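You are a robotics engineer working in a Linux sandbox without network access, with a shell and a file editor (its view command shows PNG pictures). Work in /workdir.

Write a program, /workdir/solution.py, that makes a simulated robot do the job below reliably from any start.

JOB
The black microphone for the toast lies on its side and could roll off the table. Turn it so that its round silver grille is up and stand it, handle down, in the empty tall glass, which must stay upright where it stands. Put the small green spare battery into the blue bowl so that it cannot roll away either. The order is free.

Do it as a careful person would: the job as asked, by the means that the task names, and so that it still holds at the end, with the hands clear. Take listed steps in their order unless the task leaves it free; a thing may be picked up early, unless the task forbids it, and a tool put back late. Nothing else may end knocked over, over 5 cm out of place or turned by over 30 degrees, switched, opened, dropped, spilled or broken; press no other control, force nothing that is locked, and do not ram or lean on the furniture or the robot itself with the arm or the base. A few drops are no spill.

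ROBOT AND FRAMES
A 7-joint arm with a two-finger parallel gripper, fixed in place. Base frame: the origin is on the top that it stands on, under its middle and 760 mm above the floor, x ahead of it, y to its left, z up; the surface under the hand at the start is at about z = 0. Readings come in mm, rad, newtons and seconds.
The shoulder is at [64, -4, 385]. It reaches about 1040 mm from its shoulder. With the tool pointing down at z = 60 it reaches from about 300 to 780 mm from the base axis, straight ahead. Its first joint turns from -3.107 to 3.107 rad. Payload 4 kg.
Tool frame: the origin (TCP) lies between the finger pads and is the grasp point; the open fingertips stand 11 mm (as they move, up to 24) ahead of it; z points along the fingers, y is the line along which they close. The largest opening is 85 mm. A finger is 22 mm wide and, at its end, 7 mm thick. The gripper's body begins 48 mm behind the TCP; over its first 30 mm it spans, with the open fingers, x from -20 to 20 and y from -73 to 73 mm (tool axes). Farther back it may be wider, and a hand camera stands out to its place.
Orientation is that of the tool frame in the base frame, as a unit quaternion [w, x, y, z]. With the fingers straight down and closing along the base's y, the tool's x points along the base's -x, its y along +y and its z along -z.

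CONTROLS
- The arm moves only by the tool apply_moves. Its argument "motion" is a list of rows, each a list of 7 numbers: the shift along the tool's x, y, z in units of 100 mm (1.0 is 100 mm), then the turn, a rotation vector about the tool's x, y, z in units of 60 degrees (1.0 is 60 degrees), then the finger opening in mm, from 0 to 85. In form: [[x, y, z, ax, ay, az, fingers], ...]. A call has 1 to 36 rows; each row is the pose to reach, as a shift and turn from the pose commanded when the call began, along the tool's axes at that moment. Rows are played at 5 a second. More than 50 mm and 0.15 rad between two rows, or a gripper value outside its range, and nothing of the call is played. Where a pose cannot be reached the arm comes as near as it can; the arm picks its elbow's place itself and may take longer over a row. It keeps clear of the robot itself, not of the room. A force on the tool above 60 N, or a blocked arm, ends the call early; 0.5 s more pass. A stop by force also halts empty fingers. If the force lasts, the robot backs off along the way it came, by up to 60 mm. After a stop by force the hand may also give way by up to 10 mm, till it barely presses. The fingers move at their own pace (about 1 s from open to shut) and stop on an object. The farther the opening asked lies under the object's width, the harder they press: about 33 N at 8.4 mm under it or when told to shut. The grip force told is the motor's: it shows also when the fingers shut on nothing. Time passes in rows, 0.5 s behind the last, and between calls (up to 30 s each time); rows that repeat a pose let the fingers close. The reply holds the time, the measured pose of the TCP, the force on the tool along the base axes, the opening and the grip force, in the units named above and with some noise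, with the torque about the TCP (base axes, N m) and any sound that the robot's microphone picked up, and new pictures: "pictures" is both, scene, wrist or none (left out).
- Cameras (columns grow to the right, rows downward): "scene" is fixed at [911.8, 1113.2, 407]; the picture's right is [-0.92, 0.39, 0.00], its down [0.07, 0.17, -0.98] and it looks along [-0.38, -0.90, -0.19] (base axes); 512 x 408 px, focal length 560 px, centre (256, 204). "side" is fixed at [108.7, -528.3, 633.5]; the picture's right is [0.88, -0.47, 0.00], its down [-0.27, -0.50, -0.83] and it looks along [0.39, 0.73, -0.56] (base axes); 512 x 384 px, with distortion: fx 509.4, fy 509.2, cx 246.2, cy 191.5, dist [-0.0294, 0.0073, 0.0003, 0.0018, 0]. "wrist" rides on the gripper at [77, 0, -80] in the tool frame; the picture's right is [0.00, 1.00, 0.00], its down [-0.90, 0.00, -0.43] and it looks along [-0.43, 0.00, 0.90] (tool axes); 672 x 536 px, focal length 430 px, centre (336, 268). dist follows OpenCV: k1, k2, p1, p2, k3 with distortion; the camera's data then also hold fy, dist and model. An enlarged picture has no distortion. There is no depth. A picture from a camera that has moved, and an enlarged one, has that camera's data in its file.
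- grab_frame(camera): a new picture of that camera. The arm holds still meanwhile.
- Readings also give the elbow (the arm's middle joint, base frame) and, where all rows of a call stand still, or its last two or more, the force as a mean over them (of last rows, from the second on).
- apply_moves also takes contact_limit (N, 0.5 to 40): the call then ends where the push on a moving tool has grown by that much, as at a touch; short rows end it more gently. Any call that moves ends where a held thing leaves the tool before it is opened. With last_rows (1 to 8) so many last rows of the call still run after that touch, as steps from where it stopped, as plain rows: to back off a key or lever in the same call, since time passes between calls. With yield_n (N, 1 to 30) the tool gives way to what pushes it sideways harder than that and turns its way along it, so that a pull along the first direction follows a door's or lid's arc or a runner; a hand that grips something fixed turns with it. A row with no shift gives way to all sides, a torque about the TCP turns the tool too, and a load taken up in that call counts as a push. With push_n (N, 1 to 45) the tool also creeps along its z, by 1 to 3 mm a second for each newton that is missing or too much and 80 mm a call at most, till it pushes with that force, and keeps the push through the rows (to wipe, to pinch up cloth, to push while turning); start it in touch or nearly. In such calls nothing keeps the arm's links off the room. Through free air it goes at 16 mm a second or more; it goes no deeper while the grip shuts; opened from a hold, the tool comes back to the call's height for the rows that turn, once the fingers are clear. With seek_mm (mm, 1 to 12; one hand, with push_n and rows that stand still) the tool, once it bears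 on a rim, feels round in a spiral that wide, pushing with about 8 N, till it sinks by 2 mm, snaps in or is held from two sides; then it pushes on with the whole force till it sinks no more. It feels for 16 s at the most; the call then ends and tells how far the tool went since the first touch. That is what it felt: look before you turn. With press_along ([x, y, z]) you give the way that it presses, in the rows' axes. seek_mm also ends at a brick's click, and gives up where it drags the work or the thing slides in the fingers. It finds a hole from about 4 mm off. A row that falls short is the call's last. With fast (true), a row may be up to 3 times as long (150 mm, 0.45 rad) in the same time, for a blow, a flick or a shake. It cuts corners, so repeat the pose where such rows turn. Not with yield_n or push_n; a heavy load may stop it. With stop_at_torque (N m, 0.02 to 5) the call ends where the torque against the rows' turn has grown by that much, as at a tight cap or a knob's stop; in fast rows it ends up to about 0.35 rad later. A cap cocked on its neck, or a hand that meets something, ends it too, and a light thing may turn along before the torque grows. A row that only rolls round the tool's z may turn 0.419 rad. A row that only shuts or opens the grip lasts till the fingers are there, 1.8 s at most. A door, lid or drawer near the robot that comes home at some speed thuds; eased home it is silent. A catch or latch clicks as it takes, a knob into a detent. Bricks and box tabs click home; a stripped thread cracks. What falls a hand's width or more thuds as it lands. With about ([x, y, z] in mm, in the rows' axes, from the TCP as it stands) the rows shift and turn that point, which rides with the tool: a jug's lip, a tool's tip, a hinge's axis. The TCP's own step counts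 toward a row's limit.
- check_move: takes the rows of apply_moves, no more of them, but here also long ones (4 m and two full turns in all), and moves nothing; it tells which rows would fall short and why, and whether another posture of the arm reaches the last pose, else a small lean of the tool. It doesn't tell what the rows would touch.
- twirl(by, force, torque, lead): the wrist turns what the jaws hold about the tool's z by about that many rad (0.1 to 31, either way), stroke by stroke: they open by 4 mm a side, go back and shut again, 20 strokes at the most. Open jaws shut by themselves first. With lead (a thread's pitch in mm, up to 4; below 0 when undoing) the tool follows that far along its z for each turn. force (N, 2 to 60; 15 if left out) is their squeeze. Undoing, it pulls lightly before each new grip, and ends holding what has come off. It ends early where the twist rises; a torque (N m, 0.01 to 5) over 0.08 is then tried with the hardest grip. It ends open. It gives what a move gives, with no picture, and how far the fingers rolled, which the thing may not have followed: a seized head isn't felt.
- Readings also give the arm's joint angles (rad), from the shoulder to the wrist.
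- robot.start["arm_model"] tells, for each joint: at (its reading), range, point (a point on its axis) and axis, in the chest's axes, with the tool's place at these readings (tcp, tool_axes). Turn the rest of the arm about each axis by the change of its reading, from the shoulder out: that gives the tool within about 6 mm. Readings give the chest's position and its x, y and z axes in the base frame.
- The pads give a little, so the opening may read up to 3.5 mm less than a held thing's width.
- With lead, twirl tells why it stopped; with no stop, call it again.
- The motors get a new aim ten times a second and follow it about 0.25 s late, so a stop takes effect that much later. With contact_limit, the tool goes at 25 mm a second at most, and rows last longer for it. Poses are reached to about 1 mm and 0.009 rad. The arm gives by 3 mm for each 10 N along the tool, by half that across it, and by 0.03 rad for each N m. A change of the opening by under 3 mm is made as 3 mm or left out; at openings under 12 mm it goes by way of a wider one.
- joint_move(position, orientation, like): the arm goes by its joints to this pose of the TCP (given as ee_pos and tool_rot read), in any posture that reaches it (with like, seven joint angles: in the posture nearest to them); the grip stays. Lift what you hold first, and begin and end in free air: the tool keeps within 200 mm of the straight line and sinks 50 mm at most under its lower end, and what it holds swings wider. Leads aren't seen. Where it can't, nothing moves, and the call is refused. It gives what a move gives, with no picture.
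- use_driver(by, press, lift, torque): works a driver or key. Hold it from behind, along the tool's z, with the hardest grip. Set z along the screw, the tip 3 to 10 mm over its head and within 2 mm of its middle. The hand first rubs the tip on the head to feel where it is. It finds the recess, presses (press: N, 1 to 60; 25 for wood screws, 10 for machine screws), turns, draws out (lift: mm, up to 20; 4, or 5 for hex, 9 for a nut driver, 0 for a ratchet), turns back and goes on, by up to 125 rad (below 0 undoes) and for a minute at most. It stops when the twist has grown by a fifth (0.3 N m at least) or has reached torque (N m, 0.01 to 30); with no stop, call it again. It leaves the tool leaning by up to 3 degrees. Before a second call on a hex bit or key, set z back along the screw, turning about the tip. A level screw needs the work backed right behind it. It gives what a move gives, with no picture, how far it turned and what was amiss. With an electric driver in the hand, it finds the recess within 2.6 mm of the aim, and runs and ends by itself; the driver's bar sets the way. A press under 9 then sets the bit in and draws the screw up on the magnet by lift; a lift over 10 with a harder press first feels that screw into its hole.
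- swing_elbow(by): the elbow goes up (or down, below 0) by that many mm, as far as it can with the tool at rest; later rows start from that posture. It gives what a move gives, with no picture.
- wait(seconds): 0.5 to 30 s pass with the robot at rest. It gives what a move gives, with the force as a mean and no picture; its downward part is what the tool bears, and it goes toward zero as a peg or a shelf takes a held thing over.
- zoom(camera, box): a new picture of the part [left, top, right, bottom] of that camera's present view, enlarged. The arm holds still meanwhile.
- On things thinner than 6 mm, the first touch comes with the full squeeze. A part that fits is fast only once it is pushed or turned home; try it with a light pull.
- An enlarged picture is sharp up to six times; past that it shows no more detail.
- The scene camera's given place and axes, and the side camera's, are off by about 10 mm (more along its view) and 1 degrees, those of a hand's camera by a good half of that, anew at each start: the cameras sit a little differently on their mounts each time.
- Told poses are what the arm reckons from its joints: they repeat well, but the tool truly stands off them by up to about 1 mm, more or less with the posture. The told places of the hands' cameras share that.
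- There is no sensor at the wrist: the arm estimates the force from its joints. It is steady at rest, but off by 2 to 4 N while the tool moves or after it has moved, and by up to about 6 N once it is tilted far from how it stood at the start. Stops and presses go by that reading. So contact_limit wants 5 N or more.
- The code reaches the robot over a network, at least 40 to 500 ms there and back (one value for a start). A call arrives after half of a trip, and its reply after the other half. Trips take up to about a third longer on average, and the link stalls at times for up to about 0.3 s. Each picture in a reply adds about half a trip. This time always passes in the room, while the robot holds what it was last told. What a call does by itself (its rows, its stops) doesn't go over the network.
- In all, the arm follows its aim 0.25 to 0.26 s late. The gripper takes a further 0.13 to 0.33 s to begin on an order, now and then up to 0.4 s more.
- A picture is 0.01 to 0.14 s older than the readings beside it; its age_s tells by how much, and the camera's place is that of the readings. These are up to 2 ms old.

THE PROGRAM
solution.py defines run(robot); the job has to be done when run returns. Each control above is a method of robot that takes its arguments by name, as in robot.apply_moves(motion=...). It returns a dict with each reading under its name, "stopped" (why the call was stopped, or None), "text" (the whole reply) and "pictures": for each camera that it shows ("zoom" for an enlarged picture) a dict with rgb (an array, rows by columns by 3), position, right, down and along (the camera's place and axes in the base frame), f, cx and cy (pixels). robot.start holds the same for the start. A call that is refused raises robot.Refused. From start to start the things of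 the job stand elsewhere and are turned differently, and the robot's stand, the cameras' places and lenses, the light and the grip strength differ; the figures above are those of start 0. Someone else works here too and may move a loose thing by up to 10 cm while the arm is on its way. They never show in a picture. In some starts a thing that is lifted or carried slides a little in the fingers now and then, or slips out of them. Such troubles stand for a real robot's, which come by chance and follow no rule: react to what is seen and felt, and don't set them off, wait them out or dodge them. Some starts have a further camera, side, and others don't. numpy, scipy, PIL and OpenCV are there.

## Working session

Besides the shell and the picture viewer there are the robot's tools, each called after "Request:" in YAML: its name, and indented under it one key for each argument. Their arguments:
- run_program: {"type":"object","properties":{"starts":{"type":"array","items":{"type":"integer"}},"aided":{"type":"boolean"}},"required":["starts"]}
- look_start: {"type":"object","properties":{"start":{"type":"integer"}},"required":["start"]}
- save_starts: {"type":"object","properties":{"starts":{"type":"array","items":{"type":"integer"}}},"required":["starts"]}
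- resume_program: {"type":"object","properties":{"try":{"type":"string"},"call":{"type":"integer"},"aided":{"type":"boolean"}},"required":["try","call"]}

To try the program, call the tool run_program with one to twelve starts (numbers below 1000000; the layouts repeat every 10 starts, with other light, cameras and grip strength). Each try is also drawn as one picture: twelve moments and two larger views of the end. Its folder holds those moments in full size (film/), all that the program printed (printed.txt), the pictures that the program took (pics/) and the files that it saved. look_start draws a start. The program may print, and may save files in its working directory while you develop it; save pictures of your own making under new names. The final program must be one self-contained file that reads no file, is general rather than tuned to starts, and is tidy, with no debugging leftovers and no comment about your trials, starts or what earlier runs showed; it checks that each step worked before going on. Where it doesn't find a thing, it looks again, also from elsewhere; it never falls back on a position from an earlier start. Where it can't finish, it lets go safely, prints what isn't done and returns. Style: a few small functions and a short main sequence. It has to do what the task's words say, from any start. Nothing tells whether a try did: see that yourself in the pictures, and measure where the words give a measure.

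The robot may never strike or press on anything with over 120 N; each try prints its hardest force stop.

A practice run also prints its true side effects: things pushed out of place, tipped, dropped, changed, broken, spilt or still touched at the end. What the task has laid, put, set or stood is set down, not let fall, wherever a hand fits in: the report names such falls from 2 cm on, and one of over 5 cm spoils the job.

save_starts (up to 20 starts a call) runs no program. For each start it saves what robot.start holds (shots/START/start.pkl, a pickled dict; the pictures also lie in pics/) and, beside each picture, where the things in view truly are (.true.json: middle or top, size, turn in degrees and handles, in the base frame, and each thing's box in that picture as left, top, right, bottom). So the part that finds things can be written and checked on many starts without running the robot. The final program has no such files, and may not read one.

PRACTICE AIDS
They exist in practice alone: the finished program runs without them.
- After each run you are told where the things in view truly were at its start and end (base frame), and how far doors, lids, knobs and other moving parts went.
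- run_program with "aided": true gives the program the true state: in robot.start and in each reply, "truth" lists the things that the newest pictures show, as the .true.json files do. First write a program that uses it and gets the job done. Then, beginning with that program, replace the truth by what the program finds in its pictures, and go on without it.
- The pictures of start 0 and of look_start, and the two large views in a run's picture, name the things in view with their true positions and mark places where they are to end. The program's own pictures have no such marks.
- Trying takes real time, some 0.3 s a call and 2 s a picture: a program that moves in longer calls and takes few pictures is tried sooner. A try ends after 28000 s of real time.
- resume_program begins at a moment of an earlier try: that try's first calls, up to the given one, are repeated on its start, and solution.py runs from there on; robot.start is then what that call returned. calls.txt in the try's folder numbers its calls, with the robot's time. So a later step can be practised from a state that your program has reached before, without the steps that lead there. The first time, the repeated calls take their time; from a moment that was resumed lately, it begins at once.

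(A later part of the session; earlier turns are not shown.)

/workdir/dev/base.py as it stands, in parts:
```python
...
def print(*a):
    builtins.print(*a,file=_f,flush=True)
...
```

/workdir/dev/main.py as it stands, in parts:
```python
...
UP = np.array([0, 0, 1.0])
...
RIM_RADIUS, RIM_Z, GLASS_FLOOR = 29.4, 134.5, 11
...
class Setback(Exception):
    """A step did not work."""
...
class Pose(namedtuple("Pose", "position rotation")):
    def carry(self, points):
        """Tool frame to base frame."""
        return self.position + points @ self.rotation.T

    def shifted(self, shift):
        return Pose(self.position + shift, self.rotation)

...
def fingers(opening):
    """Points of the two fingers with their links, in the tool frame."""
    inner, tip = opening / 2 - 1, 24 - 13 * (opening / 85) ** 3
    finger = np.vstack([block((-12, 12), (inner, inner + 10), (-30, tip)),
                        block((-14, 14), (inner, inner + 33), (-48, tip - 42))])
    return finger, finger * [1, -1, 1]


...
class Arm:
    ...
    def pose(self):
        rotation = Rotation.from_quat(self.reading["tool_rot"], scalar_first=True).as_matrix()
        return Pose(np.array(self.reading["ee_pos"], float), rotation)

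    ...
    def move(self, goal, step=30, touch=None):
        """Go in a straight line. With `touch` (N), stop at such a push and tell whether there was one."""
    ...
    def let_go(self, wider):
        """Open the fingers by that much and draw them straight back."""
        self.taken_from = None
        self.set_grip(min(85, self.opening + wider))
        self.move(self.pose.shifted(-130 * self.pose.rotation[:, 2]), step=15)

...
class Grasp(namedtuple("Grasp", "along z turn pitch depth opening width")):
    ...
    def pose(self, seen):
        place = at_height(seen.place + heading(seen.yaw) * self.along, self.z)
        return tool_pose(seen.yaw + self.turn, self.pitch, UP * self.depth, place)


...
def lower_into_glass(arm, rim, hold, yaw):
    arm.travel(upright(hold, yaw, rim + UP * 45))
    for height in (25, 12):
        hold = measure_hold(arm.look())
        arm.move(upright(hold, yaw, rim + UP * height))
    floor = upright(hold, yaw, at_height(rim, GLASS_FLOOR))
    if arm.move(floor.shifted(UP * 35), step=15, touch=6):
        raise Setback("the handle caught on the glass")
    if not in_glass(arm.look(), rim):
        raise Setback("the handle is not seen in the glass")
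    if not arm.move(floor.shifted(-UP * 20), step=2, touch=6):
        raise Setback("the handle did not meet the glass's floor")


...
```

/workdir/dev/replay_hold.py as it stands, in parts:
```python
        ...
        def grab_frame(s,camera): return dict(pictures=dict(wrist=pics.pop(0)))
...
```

View /workdir/v/a.png

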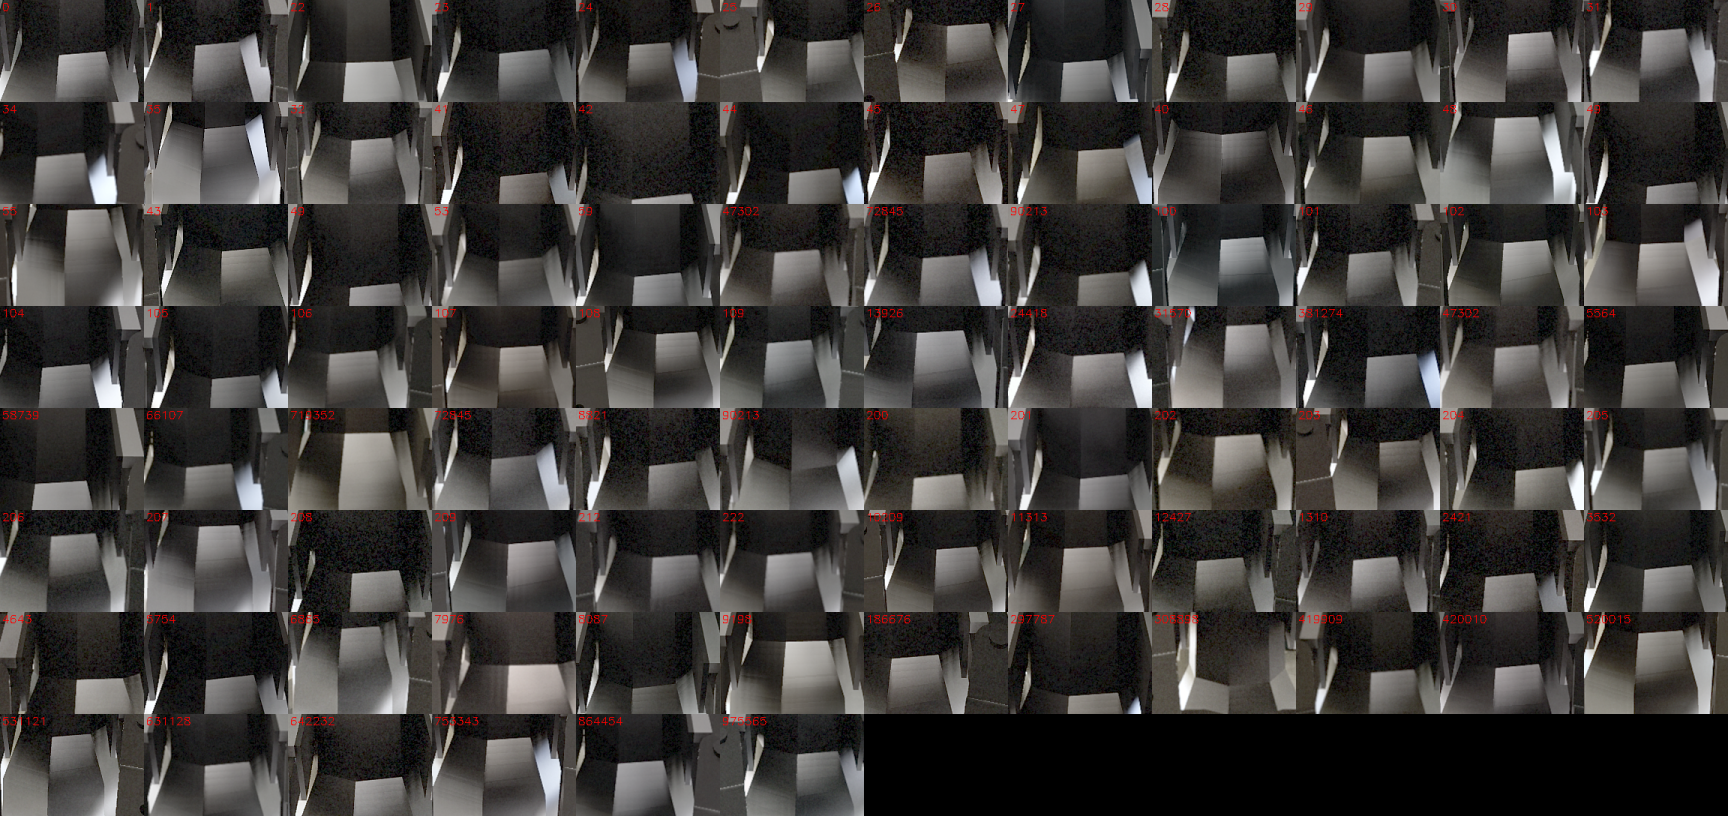

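```bash
cd /workdir/dev && python3 - <<'E'
s=open('main.py').read()
def rep(a,b):
    global s
    assert s.count(a)==1,a
    s=s.replace(a,b)
rep('''    if not arm.move(floor.shifted(-UP * 20), step=2, touch=6):
        raise Setback("the handle did not meet the glass's floor")
''','''    # Down to the floor, but no deeper than the fingers can open over the rim: the handle may have slid in them.
    fingertips = floor.carry(np.vstack(fingers(arm.opening)))[:, 2].min()
    arm.move(floor.shifted(UP * (RIM_Z + 1 - fingertips)), step=2, touch=6)
''')
open('main.py','w').write(s)
E
cd .. && cp dev/main.py solution.py && cat >> solution.py <<'E'

def run(robot):
    arm=Arm(robot); arm.reading=robot.wait(seconds=.5); arm.grip=0; arm.taken_from=arm.pose
    def show(tag):
        g=robot.grab_frame(camera='scene')
        print(tag,arm.pose.position,[(t['name'],t['centre'],t['tilt']) for t in g['truth'] if t['name'] in('microphone','tall glass')])
    floor=arm.pose
    fingertips = floor.carry(np.vstack(fingers(arm.opening)))[:, 2].min()
    print(arm.move(floor.shifted(UP * (RIM_Z + 1 - fingertips)), step=2, touch=6)); show('down')
    arm.let_go(85); show('let go')
E
```

```text
(no output)
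```

Request:
resume_program:
  try: "019_start308898"
  call: 57
  aided: true

```text
start 308898: the program ran to its end; ended at 152 s after 6 calls; force stops 0; side effects: none; picture: runs/023_start308898/film.png
truly, at the start (base frame, mm): microphone middle [401.0, 159.0, 21.0], turned 180.0 degrees; glass top [274.0, -146.0, 11.0], turned 45.0 degrees; aa battery middle [466.0, -268.0, 7.0], turned 25.0 degrees; small bowl middle [620.0, -30.0, 31.0], turned -90.0 degrees; fork middle [600.0, -303.0, 6.0], turned 93.0 degrees; tall glass middle [274.0, -146.0, 68.0], turned 45.0 degrees; boiled egg half middle [780.0, -252.0, 17.0], turned -111.0 degrees; soup plate middle [800.0, -263.0, 24.0], turned 98.0 degrees; glass charger plate middle [800.0, -260.0, 10.0], turned -141.0 degrees; sausage slice middle [810.0, -286.0, 13.0], turned -90.0 degrees
truly, at the end (base frame, mm): microphone middle [277.0, -145.0, 120.0], turned 154.0 degrees; glass top [274.0, -146.0, 11.0], turned 45.0 degrees; small bowl middle [620.0, -30.0, 31.0], turned -90.0 degrees; tall glass middle [274.0, -146.0, 68.0], turned 45.0 degrees; fork middle [600.0, -303.0, 6.0], turned 93.0 degrees
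False
down [ 269.7 -152.7  156.9] [('microphone', [276.0, -145.0, 134.0], 0), ('tall glass', [274.0, -146.0, 68.0], 0)]
let go [ 205.7 -246.1  222.8] [('microphone', [277.0, -145.0, 120.0], 0), ('tall glass', [274.0, -146.0, 68.0], 0)]
```

```bash
cd /workdir && cp dev/main.py solution.py && python3 - <<'E'
import ast,re
s=open('solution.py').read(); t=ast.parse(s)
names=[n.name for n in ast.walk(t) if isinstance(n,(ast.FunctionDef,ast.ClassDef))]+[x.id for n in t.body if isinstance(n,ast.Assign) for tt in n.targets for x in ast.walk(tt) if isinstance(x,ast.Name)]
print('used once:',[n for n in names if len(re.findall(r'\b%s\b'%n,s))<2]); print('file access:',re.findall(r'open\(|pickle|truth|imread',s)); print(max(map(len,s.splitlines())),len(s.splitlines()))
E
```

```text
used once: ['run']
file access: []
115 747
```

Request:
run_program:
  starts: [7700,14811,21922,28033,35144,42255,49366,56477,63588,70699,77708,84813]

```text
start 7700: the program ran to its end; ended at 143 s after 64 calls; force stops 0; side effects: none; picture: runs/024_start7700/film.png
truly, at the start (base frame, mm): microphone middle [451.0, 209.0, 21.0], turned 180.0 degrees; glass top [341.0, 37.0, 11.0], turned -157.0 degrees; aa battery middle [547.0, -169.0, 7.0], turned 82.0 degrees; small bowl middle [670.0, 20.0, 31.0], turned -90.0 degrees; fork middle [650.0, -253.0, 6.0], turned 93.0 degrees; boiled egg half middle [830.0, -203.0, 17.0], turned -111.0 degrees; tall glass middle [341.0, 37.0, 68.0], turned -157.0 degrees; soup plate middle [850.0, -213.0, 24.0], turned 98.0 degrees; glass charger plate middle [850.0, -210.0, 10.0], turned -141.0 degrees; sausage slice middle [860.0, -236.0, 13.0], turned -90.0 degrees
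truly, at the end (base frame, mm): microphone middle [340.0, 38.0, 120.0], turned -163.0 degrees; glass top [341.0, 37.0, 11.0], turned -157.0 degrees; aa battery middle [667.0, 30.0, 11.0], turned 2.0 degrees; small bowl middle [670.0, 20.0, 31.0], turned -90.0 degrees; tall glass middle [341.0, 37.0, 68.0], turned -157.0 degrees
Done: battery into the bowl.
Done: microphone into the glass.

start 14811: the program ran to its end; ended at 144 s after 64 calls; force stops 0; side effects: none; picture: runs/024_start14811/film.png
truly, at the start (base frame, mm): microphone middle [451.0, 159.0, 21.0], turned 180.0 degrees; glass top [515.0, -263.0, 11.0], turned 82.0 degrees; aa battery middle [514.0, -189.0, 7.0], turned 72.0 degrees; small bowl middle [670.0, -30.0, 31.0], turned -90.0 degrees; tall glass middle [515.0, -263.0, 68.0], turned 82.0 degrees; fork middle [650.0, -303.0, 6.0], turned 93.0 degrees
truly, at the end (base frame, mm): microphone middle [515.0, -264.0, 120.0], turned 158.0 degrees; glass top [515.0, -263.0, 11.0], turned 82.0 degrees; aa battery middle [663.0, -33.0, 11.0], turned -48.0 degrees; small bowl middle [670.0, -30.0, 31.0], turned -90.0 degrees; tall glass middle [515.0, -263.0, 68.0], turned 82.0 degrees; fork middle [650.0, -303.0, 6.0], turned 93.0 degrees
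Done: battery into the bowl.
Done: microphone into the glass.

start 21922: the program ran to its end; ended at 152 s after 64 calls; force stops 0; side effects: none; picture: runs/024_start21922/film.png
truly, at the start (base frame, mm): microphone middle [171.0, 396.0, 21.0], turned -135.0 degrees; glass top [321.0, 174.0, 11.0], turned 18.0 degrees; aa battery middle [225.0, 182.0, 7.0], turned -106.0 degrees; small bowl middle [460.0, 417.0, 31.0], turned -45.0 degrees; tall glass middle [321.0, 174.0, 68.0], turned 18.0 degrees; fork middle [639.0, 210.0, 6.0], turned 138.0 degrees
truly, at the end (base frame, mm): microphone middle [321.0, 174.0, 120.0], turned -137.0 degrees; glass top [321.0, 174.0, 11.0], turned 18.0 degrees; aa battery middle [460.0, 404.0, 11.0], turned 41.0 degrees; small bowl middle [460.0, 417.0, 31.0], turned -45.0 degrees; tall glass middle [321.0, 174.0, 68.0], turned 18.0 degrees; fork middle [639.0, 210.0, 6.0], turned 138.0 degrees
Done: battery into the bowl.
Done: microphone into the glass.

start 28033: the program ran to its end; ended at 138 s after 64 calls; force stops 0; side effects: none; picture: runs/024_start28033/film.png
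truly, at the start (base frame, mm): microphone middle [401.0, 159.0, 21.0], turned 180.0 degrees; glass top [398.0, -287.0, 11.0], turned 105.0 degrees; aa battery middle [513.0, 195.0, 7.0], turned 35.0 degrees; small bowl middle [620.0, -30.0, 31.0], turned -90.0 degrees; tall glass middle [398.0, -287.0, 68.0], turned 105.0 degrees; fork middle [600.0, -303.0, 6.0], turned 93.0 degrees
truly, at the end (base frame, mm): microphone middle [399.0, -286.0, 120.0], turned 149.0 degrees; glass top [398.0, -287.0, 11.0], turned 104.0 degrees; aa battery middle [616.0, -22.0, 11.0], turned -3.0 degrees; small bowl middle [620.0, -30.0, 31.0], turned -90.0 degrees; tall glass middle [398.0, -287.0, 68.0], turned 104.0 degrees; fork middle [600.0, -303.0, 6.0], turned 93.0 degrees
Done: battery into the bowl.
Done: microphone into the glass.

start 35144: the program ran to its end; ended at 134 s after 63 calls; force stops 0; side effects: none; picture: runs/024_start35144/film.png
truly, at the start (base frame, mm): microphone middle [451.0, 159.0, 21.0], turned 180.0 degrees; glass top [567.0, -352.0, 11.0], turned 101.0 degrees; aa battery middle [424.0, -275.0, 7.0], turned -108.0 degrees; small bowl middle [670.0, -30.0, 31.0], turned -90.0 degrees; fork middle [351.0, 369.0, 6.0], turned -88.0 degrees; soup spoon middle [653.0, 370.0, 7.0], turned -90.0 degrees; sausage slice middle [165.0, 297.0, 13.0], turned -90.0 degrees
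truly, at the end (base frame, mm): microphone middle [567.0, -350.0, 120.0], turned 153.0 degrees; glass top [567.0, -352.0, 11.0], turned 101.0 degrees; aa battery middle [677.0, -22.0, 11.0], turned 177.0 degrees; small bowl middle [670.0, -30.0, 31.0], turned -90.0 degrees; tall glass middle [567.0, -352.0, 68.0], turned 101.0 degrees; fork middle [650.0, -303.0, 6.0], turned 93.0 degrees
Done: battery into the bowl.
Done: microphone into the glass.

start 42255: the program ran to its end; ended at 150 s after 63 calls; force stops 0; side effects: none; picture: runs/024_start42255/film.png
truly, at the start (base frame, mm): microphone middle [451.0, 159.0, 21.0], turned 180.0 degrees; glass top [480.0, -303.0, 11.0], turned -105.0 degrees; aa battery middle [449.0, -99.0, 7.0], turned -97.0 degrees; small bowl middle [670.0, -30.0, 31.0], turned -90.0 degrees; tall glass middle [480.0, -303.0, 68.0], turned -105.0 degrees; fork middle [650.0, -303.0, 6.0], turned 93.0 degrees
truly, at the end (base frame, mm): microphone middle [481.0, -301.0, 120.0], turned 153.0 degrees; glass top [480.0, -303.0, 11.0], turned -105.0 degrees; aa battery middle [677.0, -39.0, 11.0], turned 177.0 degrees; small bowl middle [670.0, -30.0, 31.0], turned -90.0 degrees; tall glass middle [480.0, -303.0, 68.0], turned -105.0 degrees; fork middle [650.0, -303.0, 6.0], turned 93.0 degrees
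Done: battery into the bowl.
Done: microphone into the glass.

start 49366: the program ran to its end; ended at 155 s after 63 calls; force stops 0; side effects: none; picture: runs/024_start49366/film.png
truly, at the start (base frame, mm): microphone middle [431.0, -206.0, 21.0], turned 135.0 degrees; glass top [131.0, -209.0, 11.0], turned -16.0 degrees; aa battery middle [159.0, -543.0, 7.0], turned 102.0 degrees; small bowl middle [453.0, -495.0, 31.0], turned -135.0 degrees; soup spoon middle [723.0, -199.0, 7.0], turned -135.0 degrees; fork middle [509.0, 13.0, 6.0], turned -133.0 degrees
truly, at the end (base frame, mm): microphone middle [133.0, -208.0, 120.0], turned 118.0 degrees; glass top [131.0, -209.0, 11.0], turned -16.0 degrees; aa battery middle [452.0, -505.0, 11.0], turned 128.0 degrees; small bowl middle [453.0, -495.0, 31.0], turned -135.0 degrees; tall glass middle [131.0, -209.0, 68.0], turned -16.0 degrees
Done: battery into the bowl.
Done: microphone into the glass.

start 56477: the program ran to its end; ended at 136 s after 63 calls; force stops 0; side effects: none; picture: runs/024_start56477/film.png
truly, at the start (base frame, mm): microphone middle [431.0, -206.0, 21.0], turned 135.0 degrees; glass top [65.0, -255.0, 11.0], turned 82.0 degrees; aa battery middle [288.0, -536.0, 7.0], turned 62.0 degrees; small bowl middle [453.0, -495.0, 31.0], turned -135.0 degrees; tall glass middle [65.0, -255.0, 68.0], turned 82.0 degrees
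truly, at the end (base frame, mm): microphone middle [58.0, -255.0, 120.0], turned 100.0 degrees; glass top [65.0, -255.0, 11.0], turned 82.0 degrees; aa battery middle [447.0, -495.0, 11.0], turned -51.0 degrees; small bowl middle [453.0, -495.0, 31.0], turned -135.0 degrees; tall glass middle [65.0, -255.0, 68.0], turned 82.0 degrees
Done: battery into the bowl.
Done: microphone into the glass.

start 63588: the program ran to its end; ended at 146 s after 64 calls; force stops 0; side effects: none; picture: runs/024_start63588/film.png
truly, at the start (base frame, mm): microphone middle [401.0, 159.0, 21.0], turned 180.0 degrees; glass top [274.0, -146.0, 11.0], turned 45.0 degrees; aa battery middle [466.0, -268.0, 7.0], turned 25.0 degrees; small bowl middle [620.0, -30.0, 31.0], turned -90.0 degrees; fork middle [600.0, -303.0, 6.0], turned 93.0 degrees; tall glass middle [274.0, -146.0, 68.0], turned 45.0 degrees; boiled egg half middle [780.0, -252.0, 17.0], turned -111.0 degrees; soup plate middle [800.0, -263.0, 24.0], turned 98.0 degrees; glass charger plate middle [800.0, -260.0, 10.0], turned -141.0 degrees; sausage slice middle [810.0, -286.0, 13.0], turned -90.0 degrees
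truly, at the end (base frame, mm): microphone middle [274.0, -146.0, 120.0], turned 154.0 degrees; glass top [274.0, -146.0, 11.0], turned 45.0 degrees; aa battery middle [616.0, -22.0, 11.0], turned -3.0 degrees; small bowl middle [620.0, -30.0, 31.0], turned -90.0 degrees; tall glass middle [274.0, -146.0, 68.0], turned 45.0 degrees
Done: battery into the bowl.
Done: microphone into the glass.

start 70699: the program ran to its end; ended at 145 s after 63 calls; force stops 0; side effects: none; picture: runs/024_start70699/film.png
truly, at the start (base frame, mm): microphone middle [401.0, 209.0, 21.0], turned 180.0 degrees; glass top [471.0, -136.0, 11.0], turned 145.0 degrees; aa battery middle [461.0, 153.0, 7.0], turned -99.0 degrees; small bowl middle [620.0, 20.0, 31.0], turned -90.0 degrees; soup spoon middle [603.0, 420.0, 7.0], turned -90.0 degrees; fork middle [301.0, 419.0, 6.0], turned -88.0 degrees
truly, at the end (base frame, mm): microphone middle [471.0, -138.0, 120.0], turned 171.0 degrees; glass top [471.0, -136.0, 11.0], turned 145.0 degrees; aa battery middle [611.0, 19.0, 11.0], turned 92.0 degrees; small bowl middle [620.0, 20.0, 31.0], turned -90.0 degrees; tall glass middle [471.0, -136.0, 68.0], turned 145.0 degrees; fork middle [600.0, -253.0, 6.0], turned 93.0 degrees
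Done: battery into the bowl.
Done: microphone into the glass.

start 77708: the program ran to its end; ended at 144 s after 64 calls; force stops 0; side effects: none; picture: runs/024_start77708/film.png
truly, at the start (base frame, mm): microphone middle [401.0, 159.0, 21.0], turned 180.0 degrees; glass top [274.0, -146.0, 11.0], turned 45.0 degrees; aa battery middle [466.0, -268.0, 7.0], turned 25.0 degrees; small bowl middle [620.0, -30.0, 31.0], turned -90.0 degrees; fork middle [600.0, -303.0, 6.0], turned 93.0 degrees; tall glass middle [274.0, -146.0, 68.0], turned 45.0 degrees
truly, at the end (base frame, mm): microphone middle [275.0, -143.0, 120.0], turned 155.0 degrees; glass top [274.0, -146.0, 11.0], turned 45.0 degrees; aa battery middle [616.0, -36.0, 11.0], turned -3.0 degrees; small bowl middle [620.0, -30.0, 31.0], turned -90.0 degrees; tall glass middle [274.0, -146.0, 68.0], turned 45.0 degrees
Done: battery into the bowl.
Done: microphone into the glass.

start 84813: the program ran to its end; ended at 152 s after 64 calls; force stops 0; side effects: none; picture: runs/024_start84813/film.png
truly, at the start (base frame, mm): microphone middle [401.0, 159.0, 21.0], turned 180.0 degrees; glass top [398.0, -287.0, 11.0], turned 105.0 degrees; aa battery middle [513.0, 195.0, 7.0], turned 35.0 degrees; small bowl middle [620.0, -30.0, 31.0], turned -90.0 degrees; fork middle [301.0, 369.0, 6.0], turned -88.0 degrees; soup spoon middle [603.0, 370.0, 7.0], turned -90.0 degrees; sausage slice middle [115.0, 297.0, 13.0], turned -90.0 degrees; soup plate middle [98.0, 321.0, 24.0], turned -1.0 degrees; glass charger plate middle [100.0, 320.0, 10.0], turned 96.0 degrees; boiled egg half middle [79.0, 323.0, 17.0], turned -98.0 degrees
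truly, at the end (base frame, mm): microphone middle [398.0, -291.0, 120.0], turned 149.0 degrees; glass top [398.0, -287.0, 11.0], turned 104.0 degrees; aa battery middle [616.0, -37.0, 11.0], turned -3.0 degrees; small bowl middle [620.0, -30.0, 31.0], turned -90.0 degrees; tall glass middle [398.0, -287.0, 68.0], turned 104.0 degrees; fork middle [600.0, -303.0, 6.0], turned 93.0 degrees
Done: battery into the bowl.
Done: microphone into the glass.
```

Request:
run_program:
  starts: [150150,261261,372372,483483,594594,605605,716716,827827,938938,949049,160272,271384]

```text
start 150150: the program ran to its end; ended at 145 s after 64 calls; force stops 0; side effects: none; picture: runs/025_start150150/film.png
truly, at the start (base frame, mm): microphone middle [451.0, 209.0, 21.0], turned 180.0 degrees; glass top [341.0, 37.0, 11.0], turned -157.0 degrees; aa battery middle [547.0, -169.0, 7.0], turned 82.0 degrees; small bowl middle [670.0, 20.0, 31.0], turned -90.0 degrees; tall glass middle [341.0, 37.0, 68.0], turned -157.0 degrees; soup spoon middle [653.0, 420.0, 7.0], turned -90.0 degrees; fork middle [351.0, 419.0, 6.0], turned -88.0 degrees
truly, at the end (base frame, mm): microphone middle [340.0, 37.0, 120.0], turned -163.0 degrees; glass top [341.0, 37.0, 11.0], turned -157.0 degrees; aa battery middle [669.0, 27.0, 11.0], turned 2.0 degrees; small bowl middle [670.0, 20.0, 31.0], turned -90.0 degrees; tall glass middle [341.0, 37.0, 68.0], turned -157.0 degrees
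Done: battery into the bowl.
Done: microphone into the glass.

start 261261: the program ran to its end; ended at 141 s after 63 calls; force stops 0; side effects: none; picture: runs/025_start261261/film.png
truly, at the start (base frame, mm): microphone middle [451.0, 159.0, 21.0], turned 180.0 degrees; glass top [515.0, -263.0, 11.0], turned 82.0 degrees; aa battery middle [514.0, -189.0, 7.0], turned 72.0 degrees; small bowl middle [670.0, -30.0, 31.0], turned -90.0 degrees; tall glass middle [515.0, -263.0, 68.0], turned 82.0 degrees
truly, at the end (base frame, mm): microphone middle [515.0, -264.0, 120.0], turned 159.0 degrees; glass top [515.0, -263.0, 11.0], turned 82.0 degrees; aa battery middle [661.0, -32.0, 11.0], turned -48.0 degrees; small bowl middle [670.0, -30.0, 31.0], turned -90.0 degrees; tall glass middle [515.0, -263.0, 68.0], turned 82.0 degrees; fork middle [650.0, -303.0, 6.0], turned 93.0 degrees
Done: battery into the bowl.
Done: microphone into the glass.

start 372372: the program ran to its end; ended at 176 s after 64 calls; force stops 0; side effects: none; picture: runs/025_start372372/film.png
truly, at the start (base frame, mm): microphone middle [171.0, 396.0, 21.0], turned -135.0 degrees; glass top [321.0, 174.0, 11.0], turned 18.0 degrees; aa battery middle [225.0, 182.0, 7.0], turned -106.0 degrees; small bowl middle [460.0, 417.0, 31.0], turned -45.0 degrees; tall glass middle [321.0, 174.0, 68.0], turned 18.0 degrees; fork middle [639.0, 210.0, 6.0], turned 138.0 degrees
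truly, at the end (base frame, mm): microphone middle [323.0, 170.0, 120.0], turned -138.0 degrees; glass top [321.0, 174.0, 11.0], turned 18.0 degrees; aa battery middle [459.0, 408.0, 11.0], turned 46.0 degrees; small bowl middle [460.0, 417.0, 31.0], turned -45.0 degrees; tall glass middle [321.0, 174.0, 68.0], turned 18.0 degrees; fork middle [639.0, 210.0, 6.0], turned 138.0 degrees
Done: battery into the bowl.
Done: microphone into the glass.

start 483483: the program ran to its end; ended at 142 s after 64 calls; force stops 0; side effects: none; picture: runs/025_start483483/film.png
truly, at the start (base frame, mm): microphone middle [401.0, 159.0, 21.0], turned 180.0 degrees; glass top [398.0, -287.0, 11.0], turned 105.0 degrees; aa battery middle [513.0, 195.0, 7.0], turned 35.0 degrees; small bowl middle [620.0, -30.0, 31.0], turned -90.0 degrees; tall glass middle [398.0, -287.0, 68.0], turned 105.0 degrees
truly, at the end (base frame, mm): microphone middle [399.0, -287.0, 120.0], turned 149.0 degrees; glass top [398.0, -287.0, 11.0], turned 105.0 degrees; aa battery middle [617.0, -22.0, 11.0], turned -3.0 degrees; small bowl middle [620.0, -30.0, 31.0], turned -90.0 degrees; tall glass middle [398.0, -287.0, 68.0], turned 105.0 degrees; fork middle [600.0, -303.0, 6.0], turned 93.0 degrees
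Done: battery into the bowl.
Done: microphone into the glass.

start 594594: the program ran to its end; ended at 170 s after 77 calls; force stops 0; side effects: none; picture: runs/025_start594594/film.png
truly, at the start (base frame, mm): microphone middle [451.0, 159.0, 21.0], turned 180.0 degrees; glass top [567.0, -352.0, 11.0], turned 101.0 degrees; aa battery middle [424.0, -275.0, 7.0], turned -108.0 degrees; small bowl middle [670.0, -30.0, 31.0], turned -90.0 degrees; soup spoon middle [653.0, 370.0, 7.0], turned -90.0 degrees; fork middle [351.0, 369.0, 6.0], turned -88.0 degrees
truly, at the end (base frame, mm): microphone middle [568.0, -353.0, 120.0], turned 155.0 degrees; glass top [567.0, -352.0, 11.0], turned 101.0 degrees; aa battery middle [677.0, -38.0, 11.0], turned 177.0 degrees; small bowl middle [670.0, -30.0, 31.0], turned -90.0 degrees; tall glass middle [567.0, -352.0, 68.0], turned 101.0 degrees; fork middle [650.0, -303.0, 6.0], turned 93.0 degrees
Done: battery into the bowl.
Done: microphone into the glass.

start 605605: the program ran to its end; ended at 156 s after 64 calls; force stops 0; side effects: none; picture: runs/025_start605605/film.png
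truly, at the start (base frame, mm): microphone middle [451.0, 159.0, 21.0], turned 180.0 degrees; glass top [480.0, -303.0, 11.0], turned -105.0 degrees; aa battery middle [449.0, -99.0, 7.0], turned -97.0 degrees; small bowl middle [670.0, -30.0, 31.0], turned -90.0 degrees
truly, at the end (base frame, mm): microphone middle [481.0, -301.0, 120.0], turned 153.0 degrees; glass top [480.0, -303.0, 11.0], turned -105.0 degrees; aa battery middle [677.0, -22.0, 11.0], turned 177.0 degrees; small bowl middle [670.0, -30.0, 31.0], turned -90.0 degrees; tall glass middle [480.0, -303.0, 68.0], turned -105.0 degrees; fork middle [650.0, -303.0, 6.0], turned 93.0 degrees
Done: battery into the bowl.
Done: microphone into the glass.

start 716716: the program ran to its end; ended at 147 s after 64 calls; force stops 0; side effects: none; picture: runs/025_start716716/film.png
truly, at the start (base frame, mm): microphone middle [431.0, -206.0, 21.0], turned 135.0 degrees; glass top [131.0, -209.0, 11.0], turned -16.0 degrees; aa battery middle [159.0, -543.0, 7.0], turned 102.0 degrees; small bowl middle [453.0, -495.0, 31.0], turned -135.0 degrees; tall glass middle [131.0, -209.0, 68.0], turned -16.0 degrees
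truly, at the end (base frame, mm): microphone middle [132.0, -209.0, 120.0], turned 117.0 degrees; glass top [131.0, -209.0, 11.0], turned -16.0 degrees; aa battery middle [451.0, -505.0, 11.0], turned 129.0 degrees; small bowl middle [453.0, -495.0, 31.0], turned -135.0 degrees; tall glass middle [131.0, -209.0, 68.0], turned -16.0 degrees
Done: battery into the bowl.
Done: microphone into the glass.

start 827827: the program ran to its end; ended at 146 s after 64 calls; force stops 0; side effects: none; picture: runs/025_start827827/film.png
truly, at the start (base frame, mm): microphone middle [431.0, -206.0, 21.0], turned 135.0 degrees; glass top [65.0, -255.0, 11.0], turned 82.0 degrees; aa battery middle [288.0, -536.0, 7.0], turned 62.0 degrees; small bowl middle [453.0, -495.0, 31.0], turned -135.0 degrees; fork middle [509.0, 13.0, 6.0], turned -133.0 degrees; soup spoon middle [723.0, -199.0, 7.0], turned -135.0 degrees; sausage slice middle [327.0, 93.0, 13.0], turned -135.0 degrees
truly, at the end (base frame, mm): microphone middle [60.0, -254.0, 120.0], turned 100.0 degrees; glass top [65.0, -255.0, 11.0], turned 82.0 degrees; aa battery middle [445.0, -497.0, 11.0], turned -52.0 degrees; small bowl middle [453.0, -495.0, 31.0], turned -135.0 degrees; tall glass middle [65.0, -255.0, 68.0], turned 82.0 degrees
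Done: battery into the bowl.
Done: microphone into the glass.

start 938938: the program ran to its end; ended at 142 s after 63 calls; force stops 0; side effects: none; picture: runs/025_start938938/film.png
truly, at the start (base frame, mm): microphone middle [401.0, 159.0, 21.0], turned 180.0 degrees; glass top [274.0, -146.0, 11.0], turned 45.0 degrees; aa battery middle [466.0, -268.0, 7.0], turned 25.0 degrees; small bowl middle [620.0, -30.0, 31.0], turned -90.0 degrees; fork middle [301.0, 369.0, 6.0], turned -88.0 degrees; soup spoon middle [603.0, 370.0, 7.0], turned -90.0 degrees
truly, at the end (base frame, mm): microphone middle [275.0, -145.0, 120.0], turned 155.0 degrees; glass top [274.0, -146.0, 11.0], turned 45.0 degrees; aa battery middle [617.0, -22.0, 11.0], turned -3.0 degrees; small bowl middle [620.0, -30.0, 31.0], turned -90.0 degrees; tall glass middle [274.0, -146.0, 68.0], turned 45.0 degrees
Done: battery into the bowl.
Done: microphone into the glass.

start 949049: the program ran to its end; ended at 141 s after 63 calls; force stops 0; side effects: none; picture: runs/025_start949049/film.png
truly, at the start (base frame, mm): microphone middle [401.0, 209.0, 21.0], turned 180.0 degrees; glass top [471.0, -136.0, 11.0], turned 145.0 degrees; aa battery middle [461.0, 153.0, 7.0], turned -99.0 degrees; small bowl middle [620.0, 20.0, 31.0], turned -90.0 degrees; tall glass middle [471.0, -136.0, 68.0], turned 145.0 degrees; fork middle [600.0, -253.0, 6.0], turned 93.0 degrees; boiled egg half middle [780.0, -202.0, 17.0], turned -111.0 degrees
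truly, at the end (base frame, mm): microphone middle [472.0, -133.0, 120.0], turned 171.0 degrees; glass top [471.0, -136.0, 11.0], turned 146.0 degrees; aa battery middle [628.0, 20.0, 11.0], turned 92.0 degrees; small bowl middle [620.0, 20.0, 31.0], turned -90.0 degrees; tall glass middle [471.0, -136.0, 68.0], turned 146.0 degrees; fork middle [600.0, -253.0, 6.0], turned 93.0 degrees
Done: battery into the bowl.
Done: microphone into the glass.

start 160272: the program ran to its end; ended at 160 s after 64 calls; force stops 0; side effects: none; picture: runs/025_start160272/film.png
truly, at the start (base frame, mm): microphone middle [171.0, 396.0, 21.0], turned -135.0 degrees; glass top [321.0, 174.0, 11.0], turned 18.0 degrees; aa battery middle [225.0, 182.0, 7.0], turned -106.0 degrees; small bowl middle [460.0, 417.0, 31.0], turned -45.0 degrees; tall glass middle [321.0, 174.0, 68.0], turned 18.0 degrees; fork middle [639.0, 210.0, 6.0], turned 138.0 degrees
truly, at the end (base frame, mm): microphone middle [322.0, 174.0, 120.0], turned -137.0 degrees; glass top [321.0, 174.0, 11.0], turned 18.0 degrees; aa battery middle [462.0, 404.0, 11.0], turned 46.0 degrees; small bowl middle [460.0, 417.0, 31.0], turned -45.0 degrees; tall glass middle [321.0, 174.0, 68.0], turned 18.0 degrees; fork middle [639.0, 210.0, 6.0], turned 138.0 degrees
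Done: battery into the bowl.
Done: microphone into the glass.

start 271384: the program ran to its end; ended at 170 s after 78 calls; force stops 0; side effects: none; picture: runs/025_start271384/film.png
truly, at the start (base frame, mm): microphone middle [451.0, 159.0, 21.0], turned 180.0 degrees; glass top [567.0, -352.0, 11.0], turned 101.0 degrees; aa battery middle [424.0, -275.0, 7.0], turned -108.0 degrees; small bowl middle [670.0, -30.0, 31.0], turned -90.0 degrees
truly, at the end (base frame, mm): microphone middle [568.0, -351.0, 120.0], turned 154.0 degrees; glass top [567.0, -352.0, 11.0], turned 101.0 degrees; aa battery middle [677.0, -38.0, 11.0], turned 177.0 degrees; small bowl middle [670.0, -30.0, 31.0], turned -90.0 degrees; tall glass middle [567.0, -352.0, 68.0], turned 101.0 degrees; fork middle [650.0, -303.0, 6.0], turned 93.0 degrees
Done: battery into the bowl.
Done: microphone into the glass.
```

```bash
cd /workdir && cmp solution.py dev/main.py && cmp solution.py runs/025_start271384/solution.py && echo "final file is the one tried"; grep -l -e Setback -e 'NOT DONE' runs/02[45]*/printed.txt; python3 - <<'E'
import glob,cv2,numpy as np
out=[]
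for d in sorted(glob.glob('runs/02[45]_*')):
    im=cv2.imread(d+'/film.png')[400:600,995:1245].copy(); im=cv2.resize(im,(312,250),interpolation=cv2.INTER_CUBIC)
    cv2.putText(im,d[14:],(4,244),0,.55,(0,255,255),2); out.append(im)
cv2.imwrite('v/ends.png',np.vstack([np.hstack(out[i:i+6]) for i in range(0,24,6)]))
E
```

```text
final file is the one tried
```

View /workdir/v/ends.png

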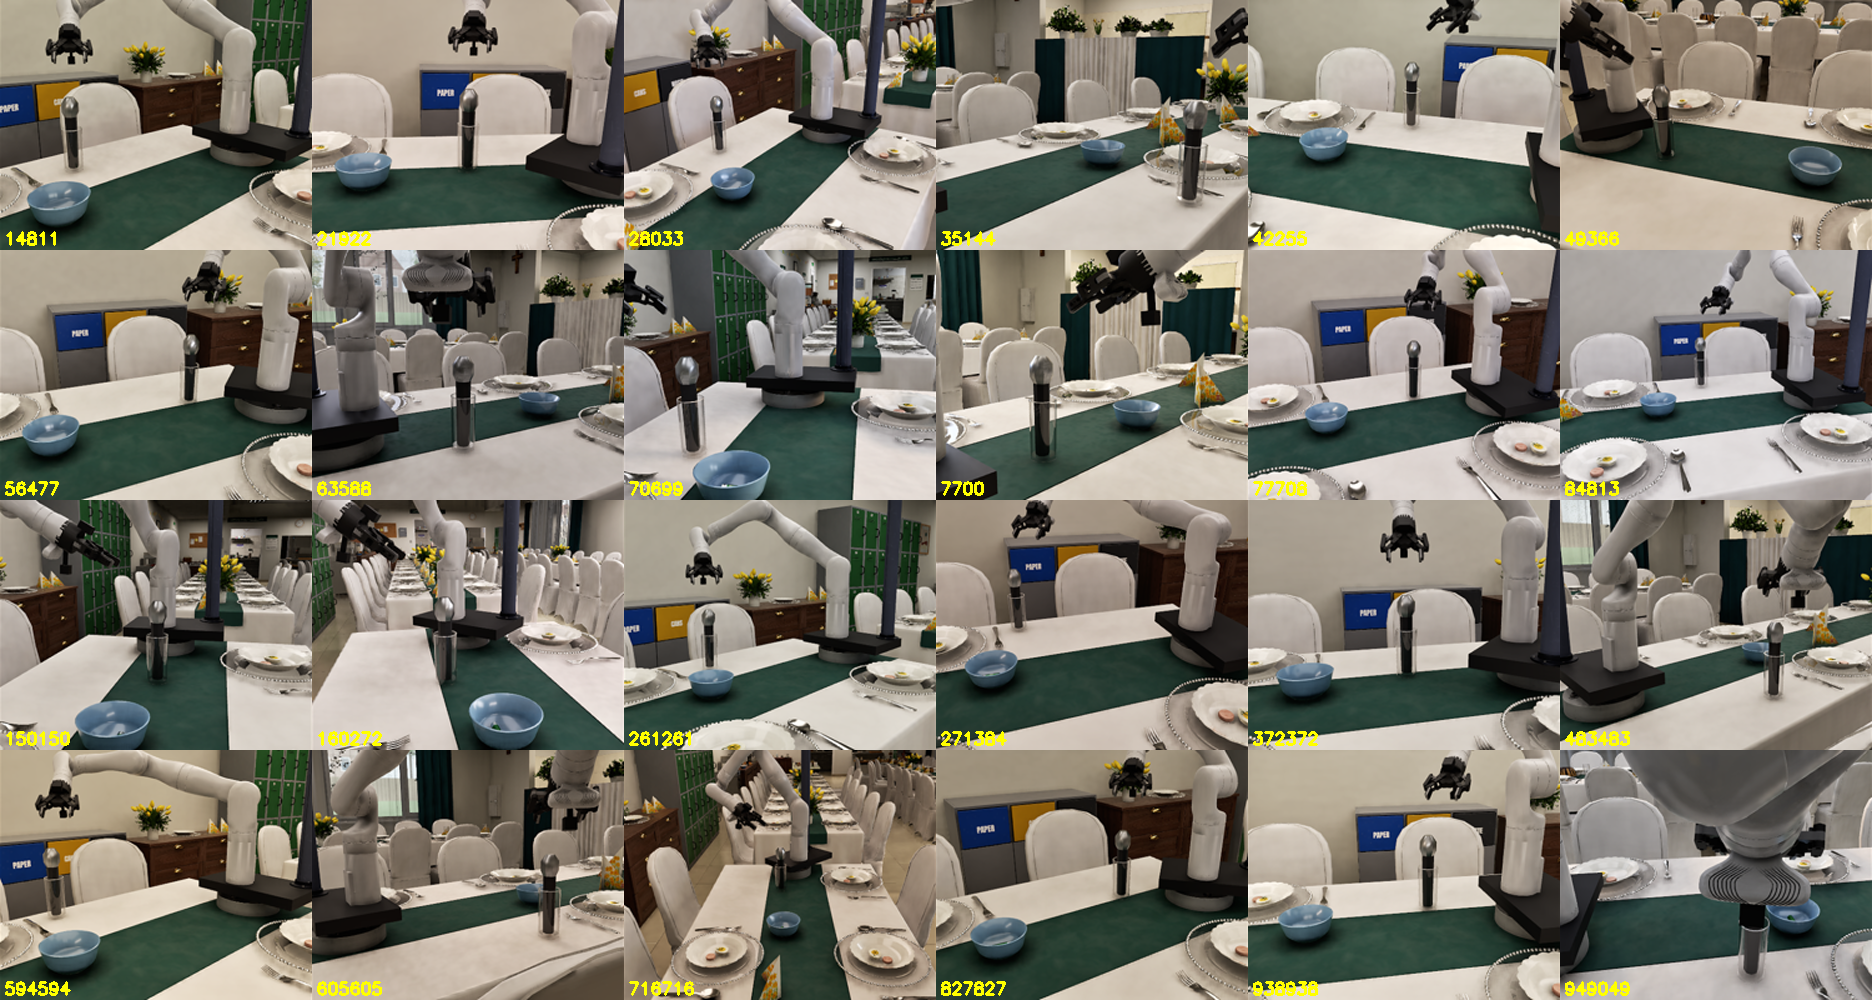

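View /workdir/runs/025_start949049/film.png

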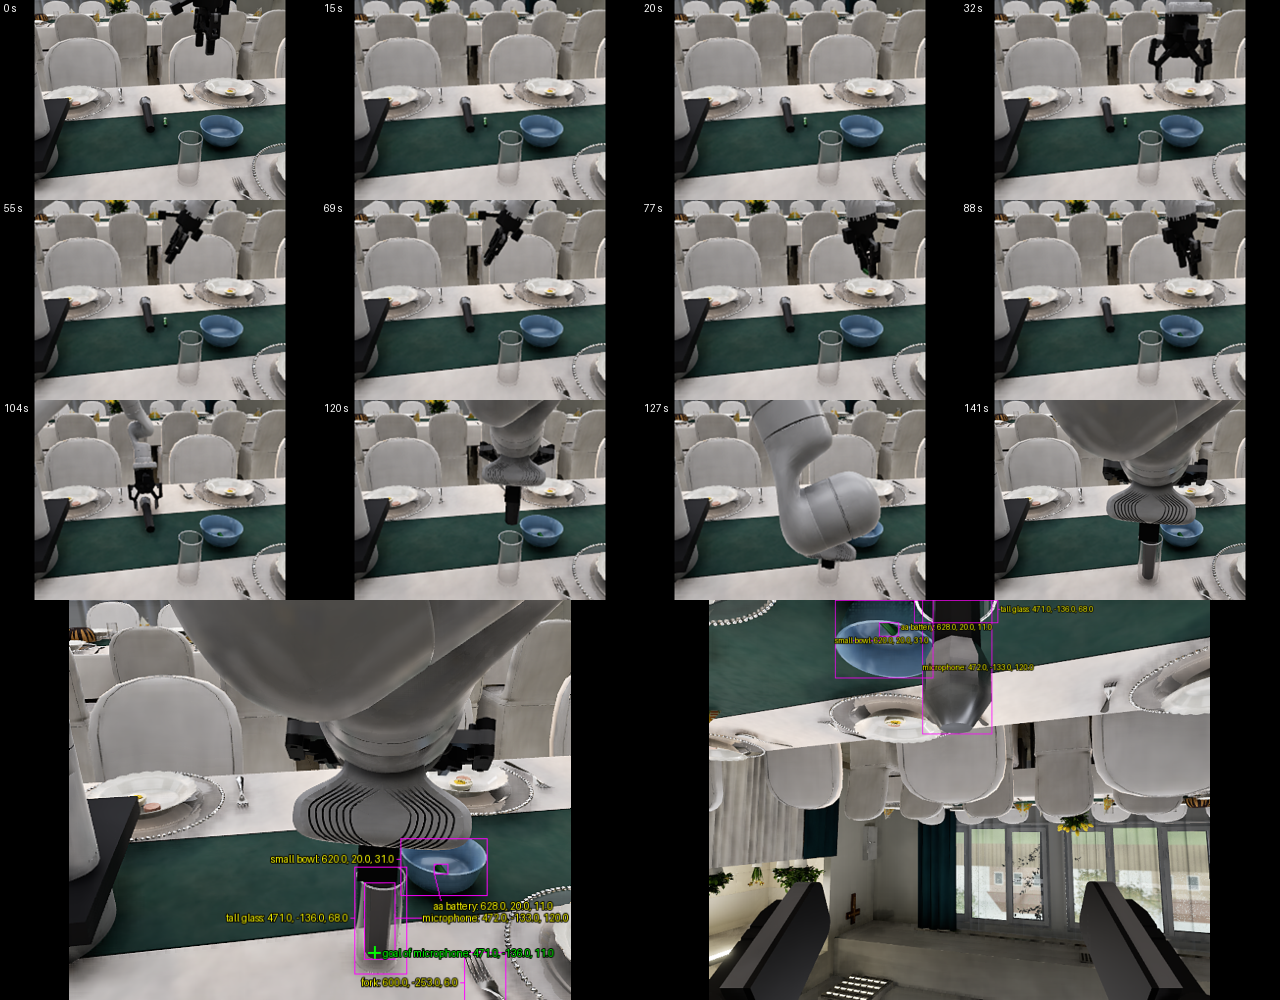

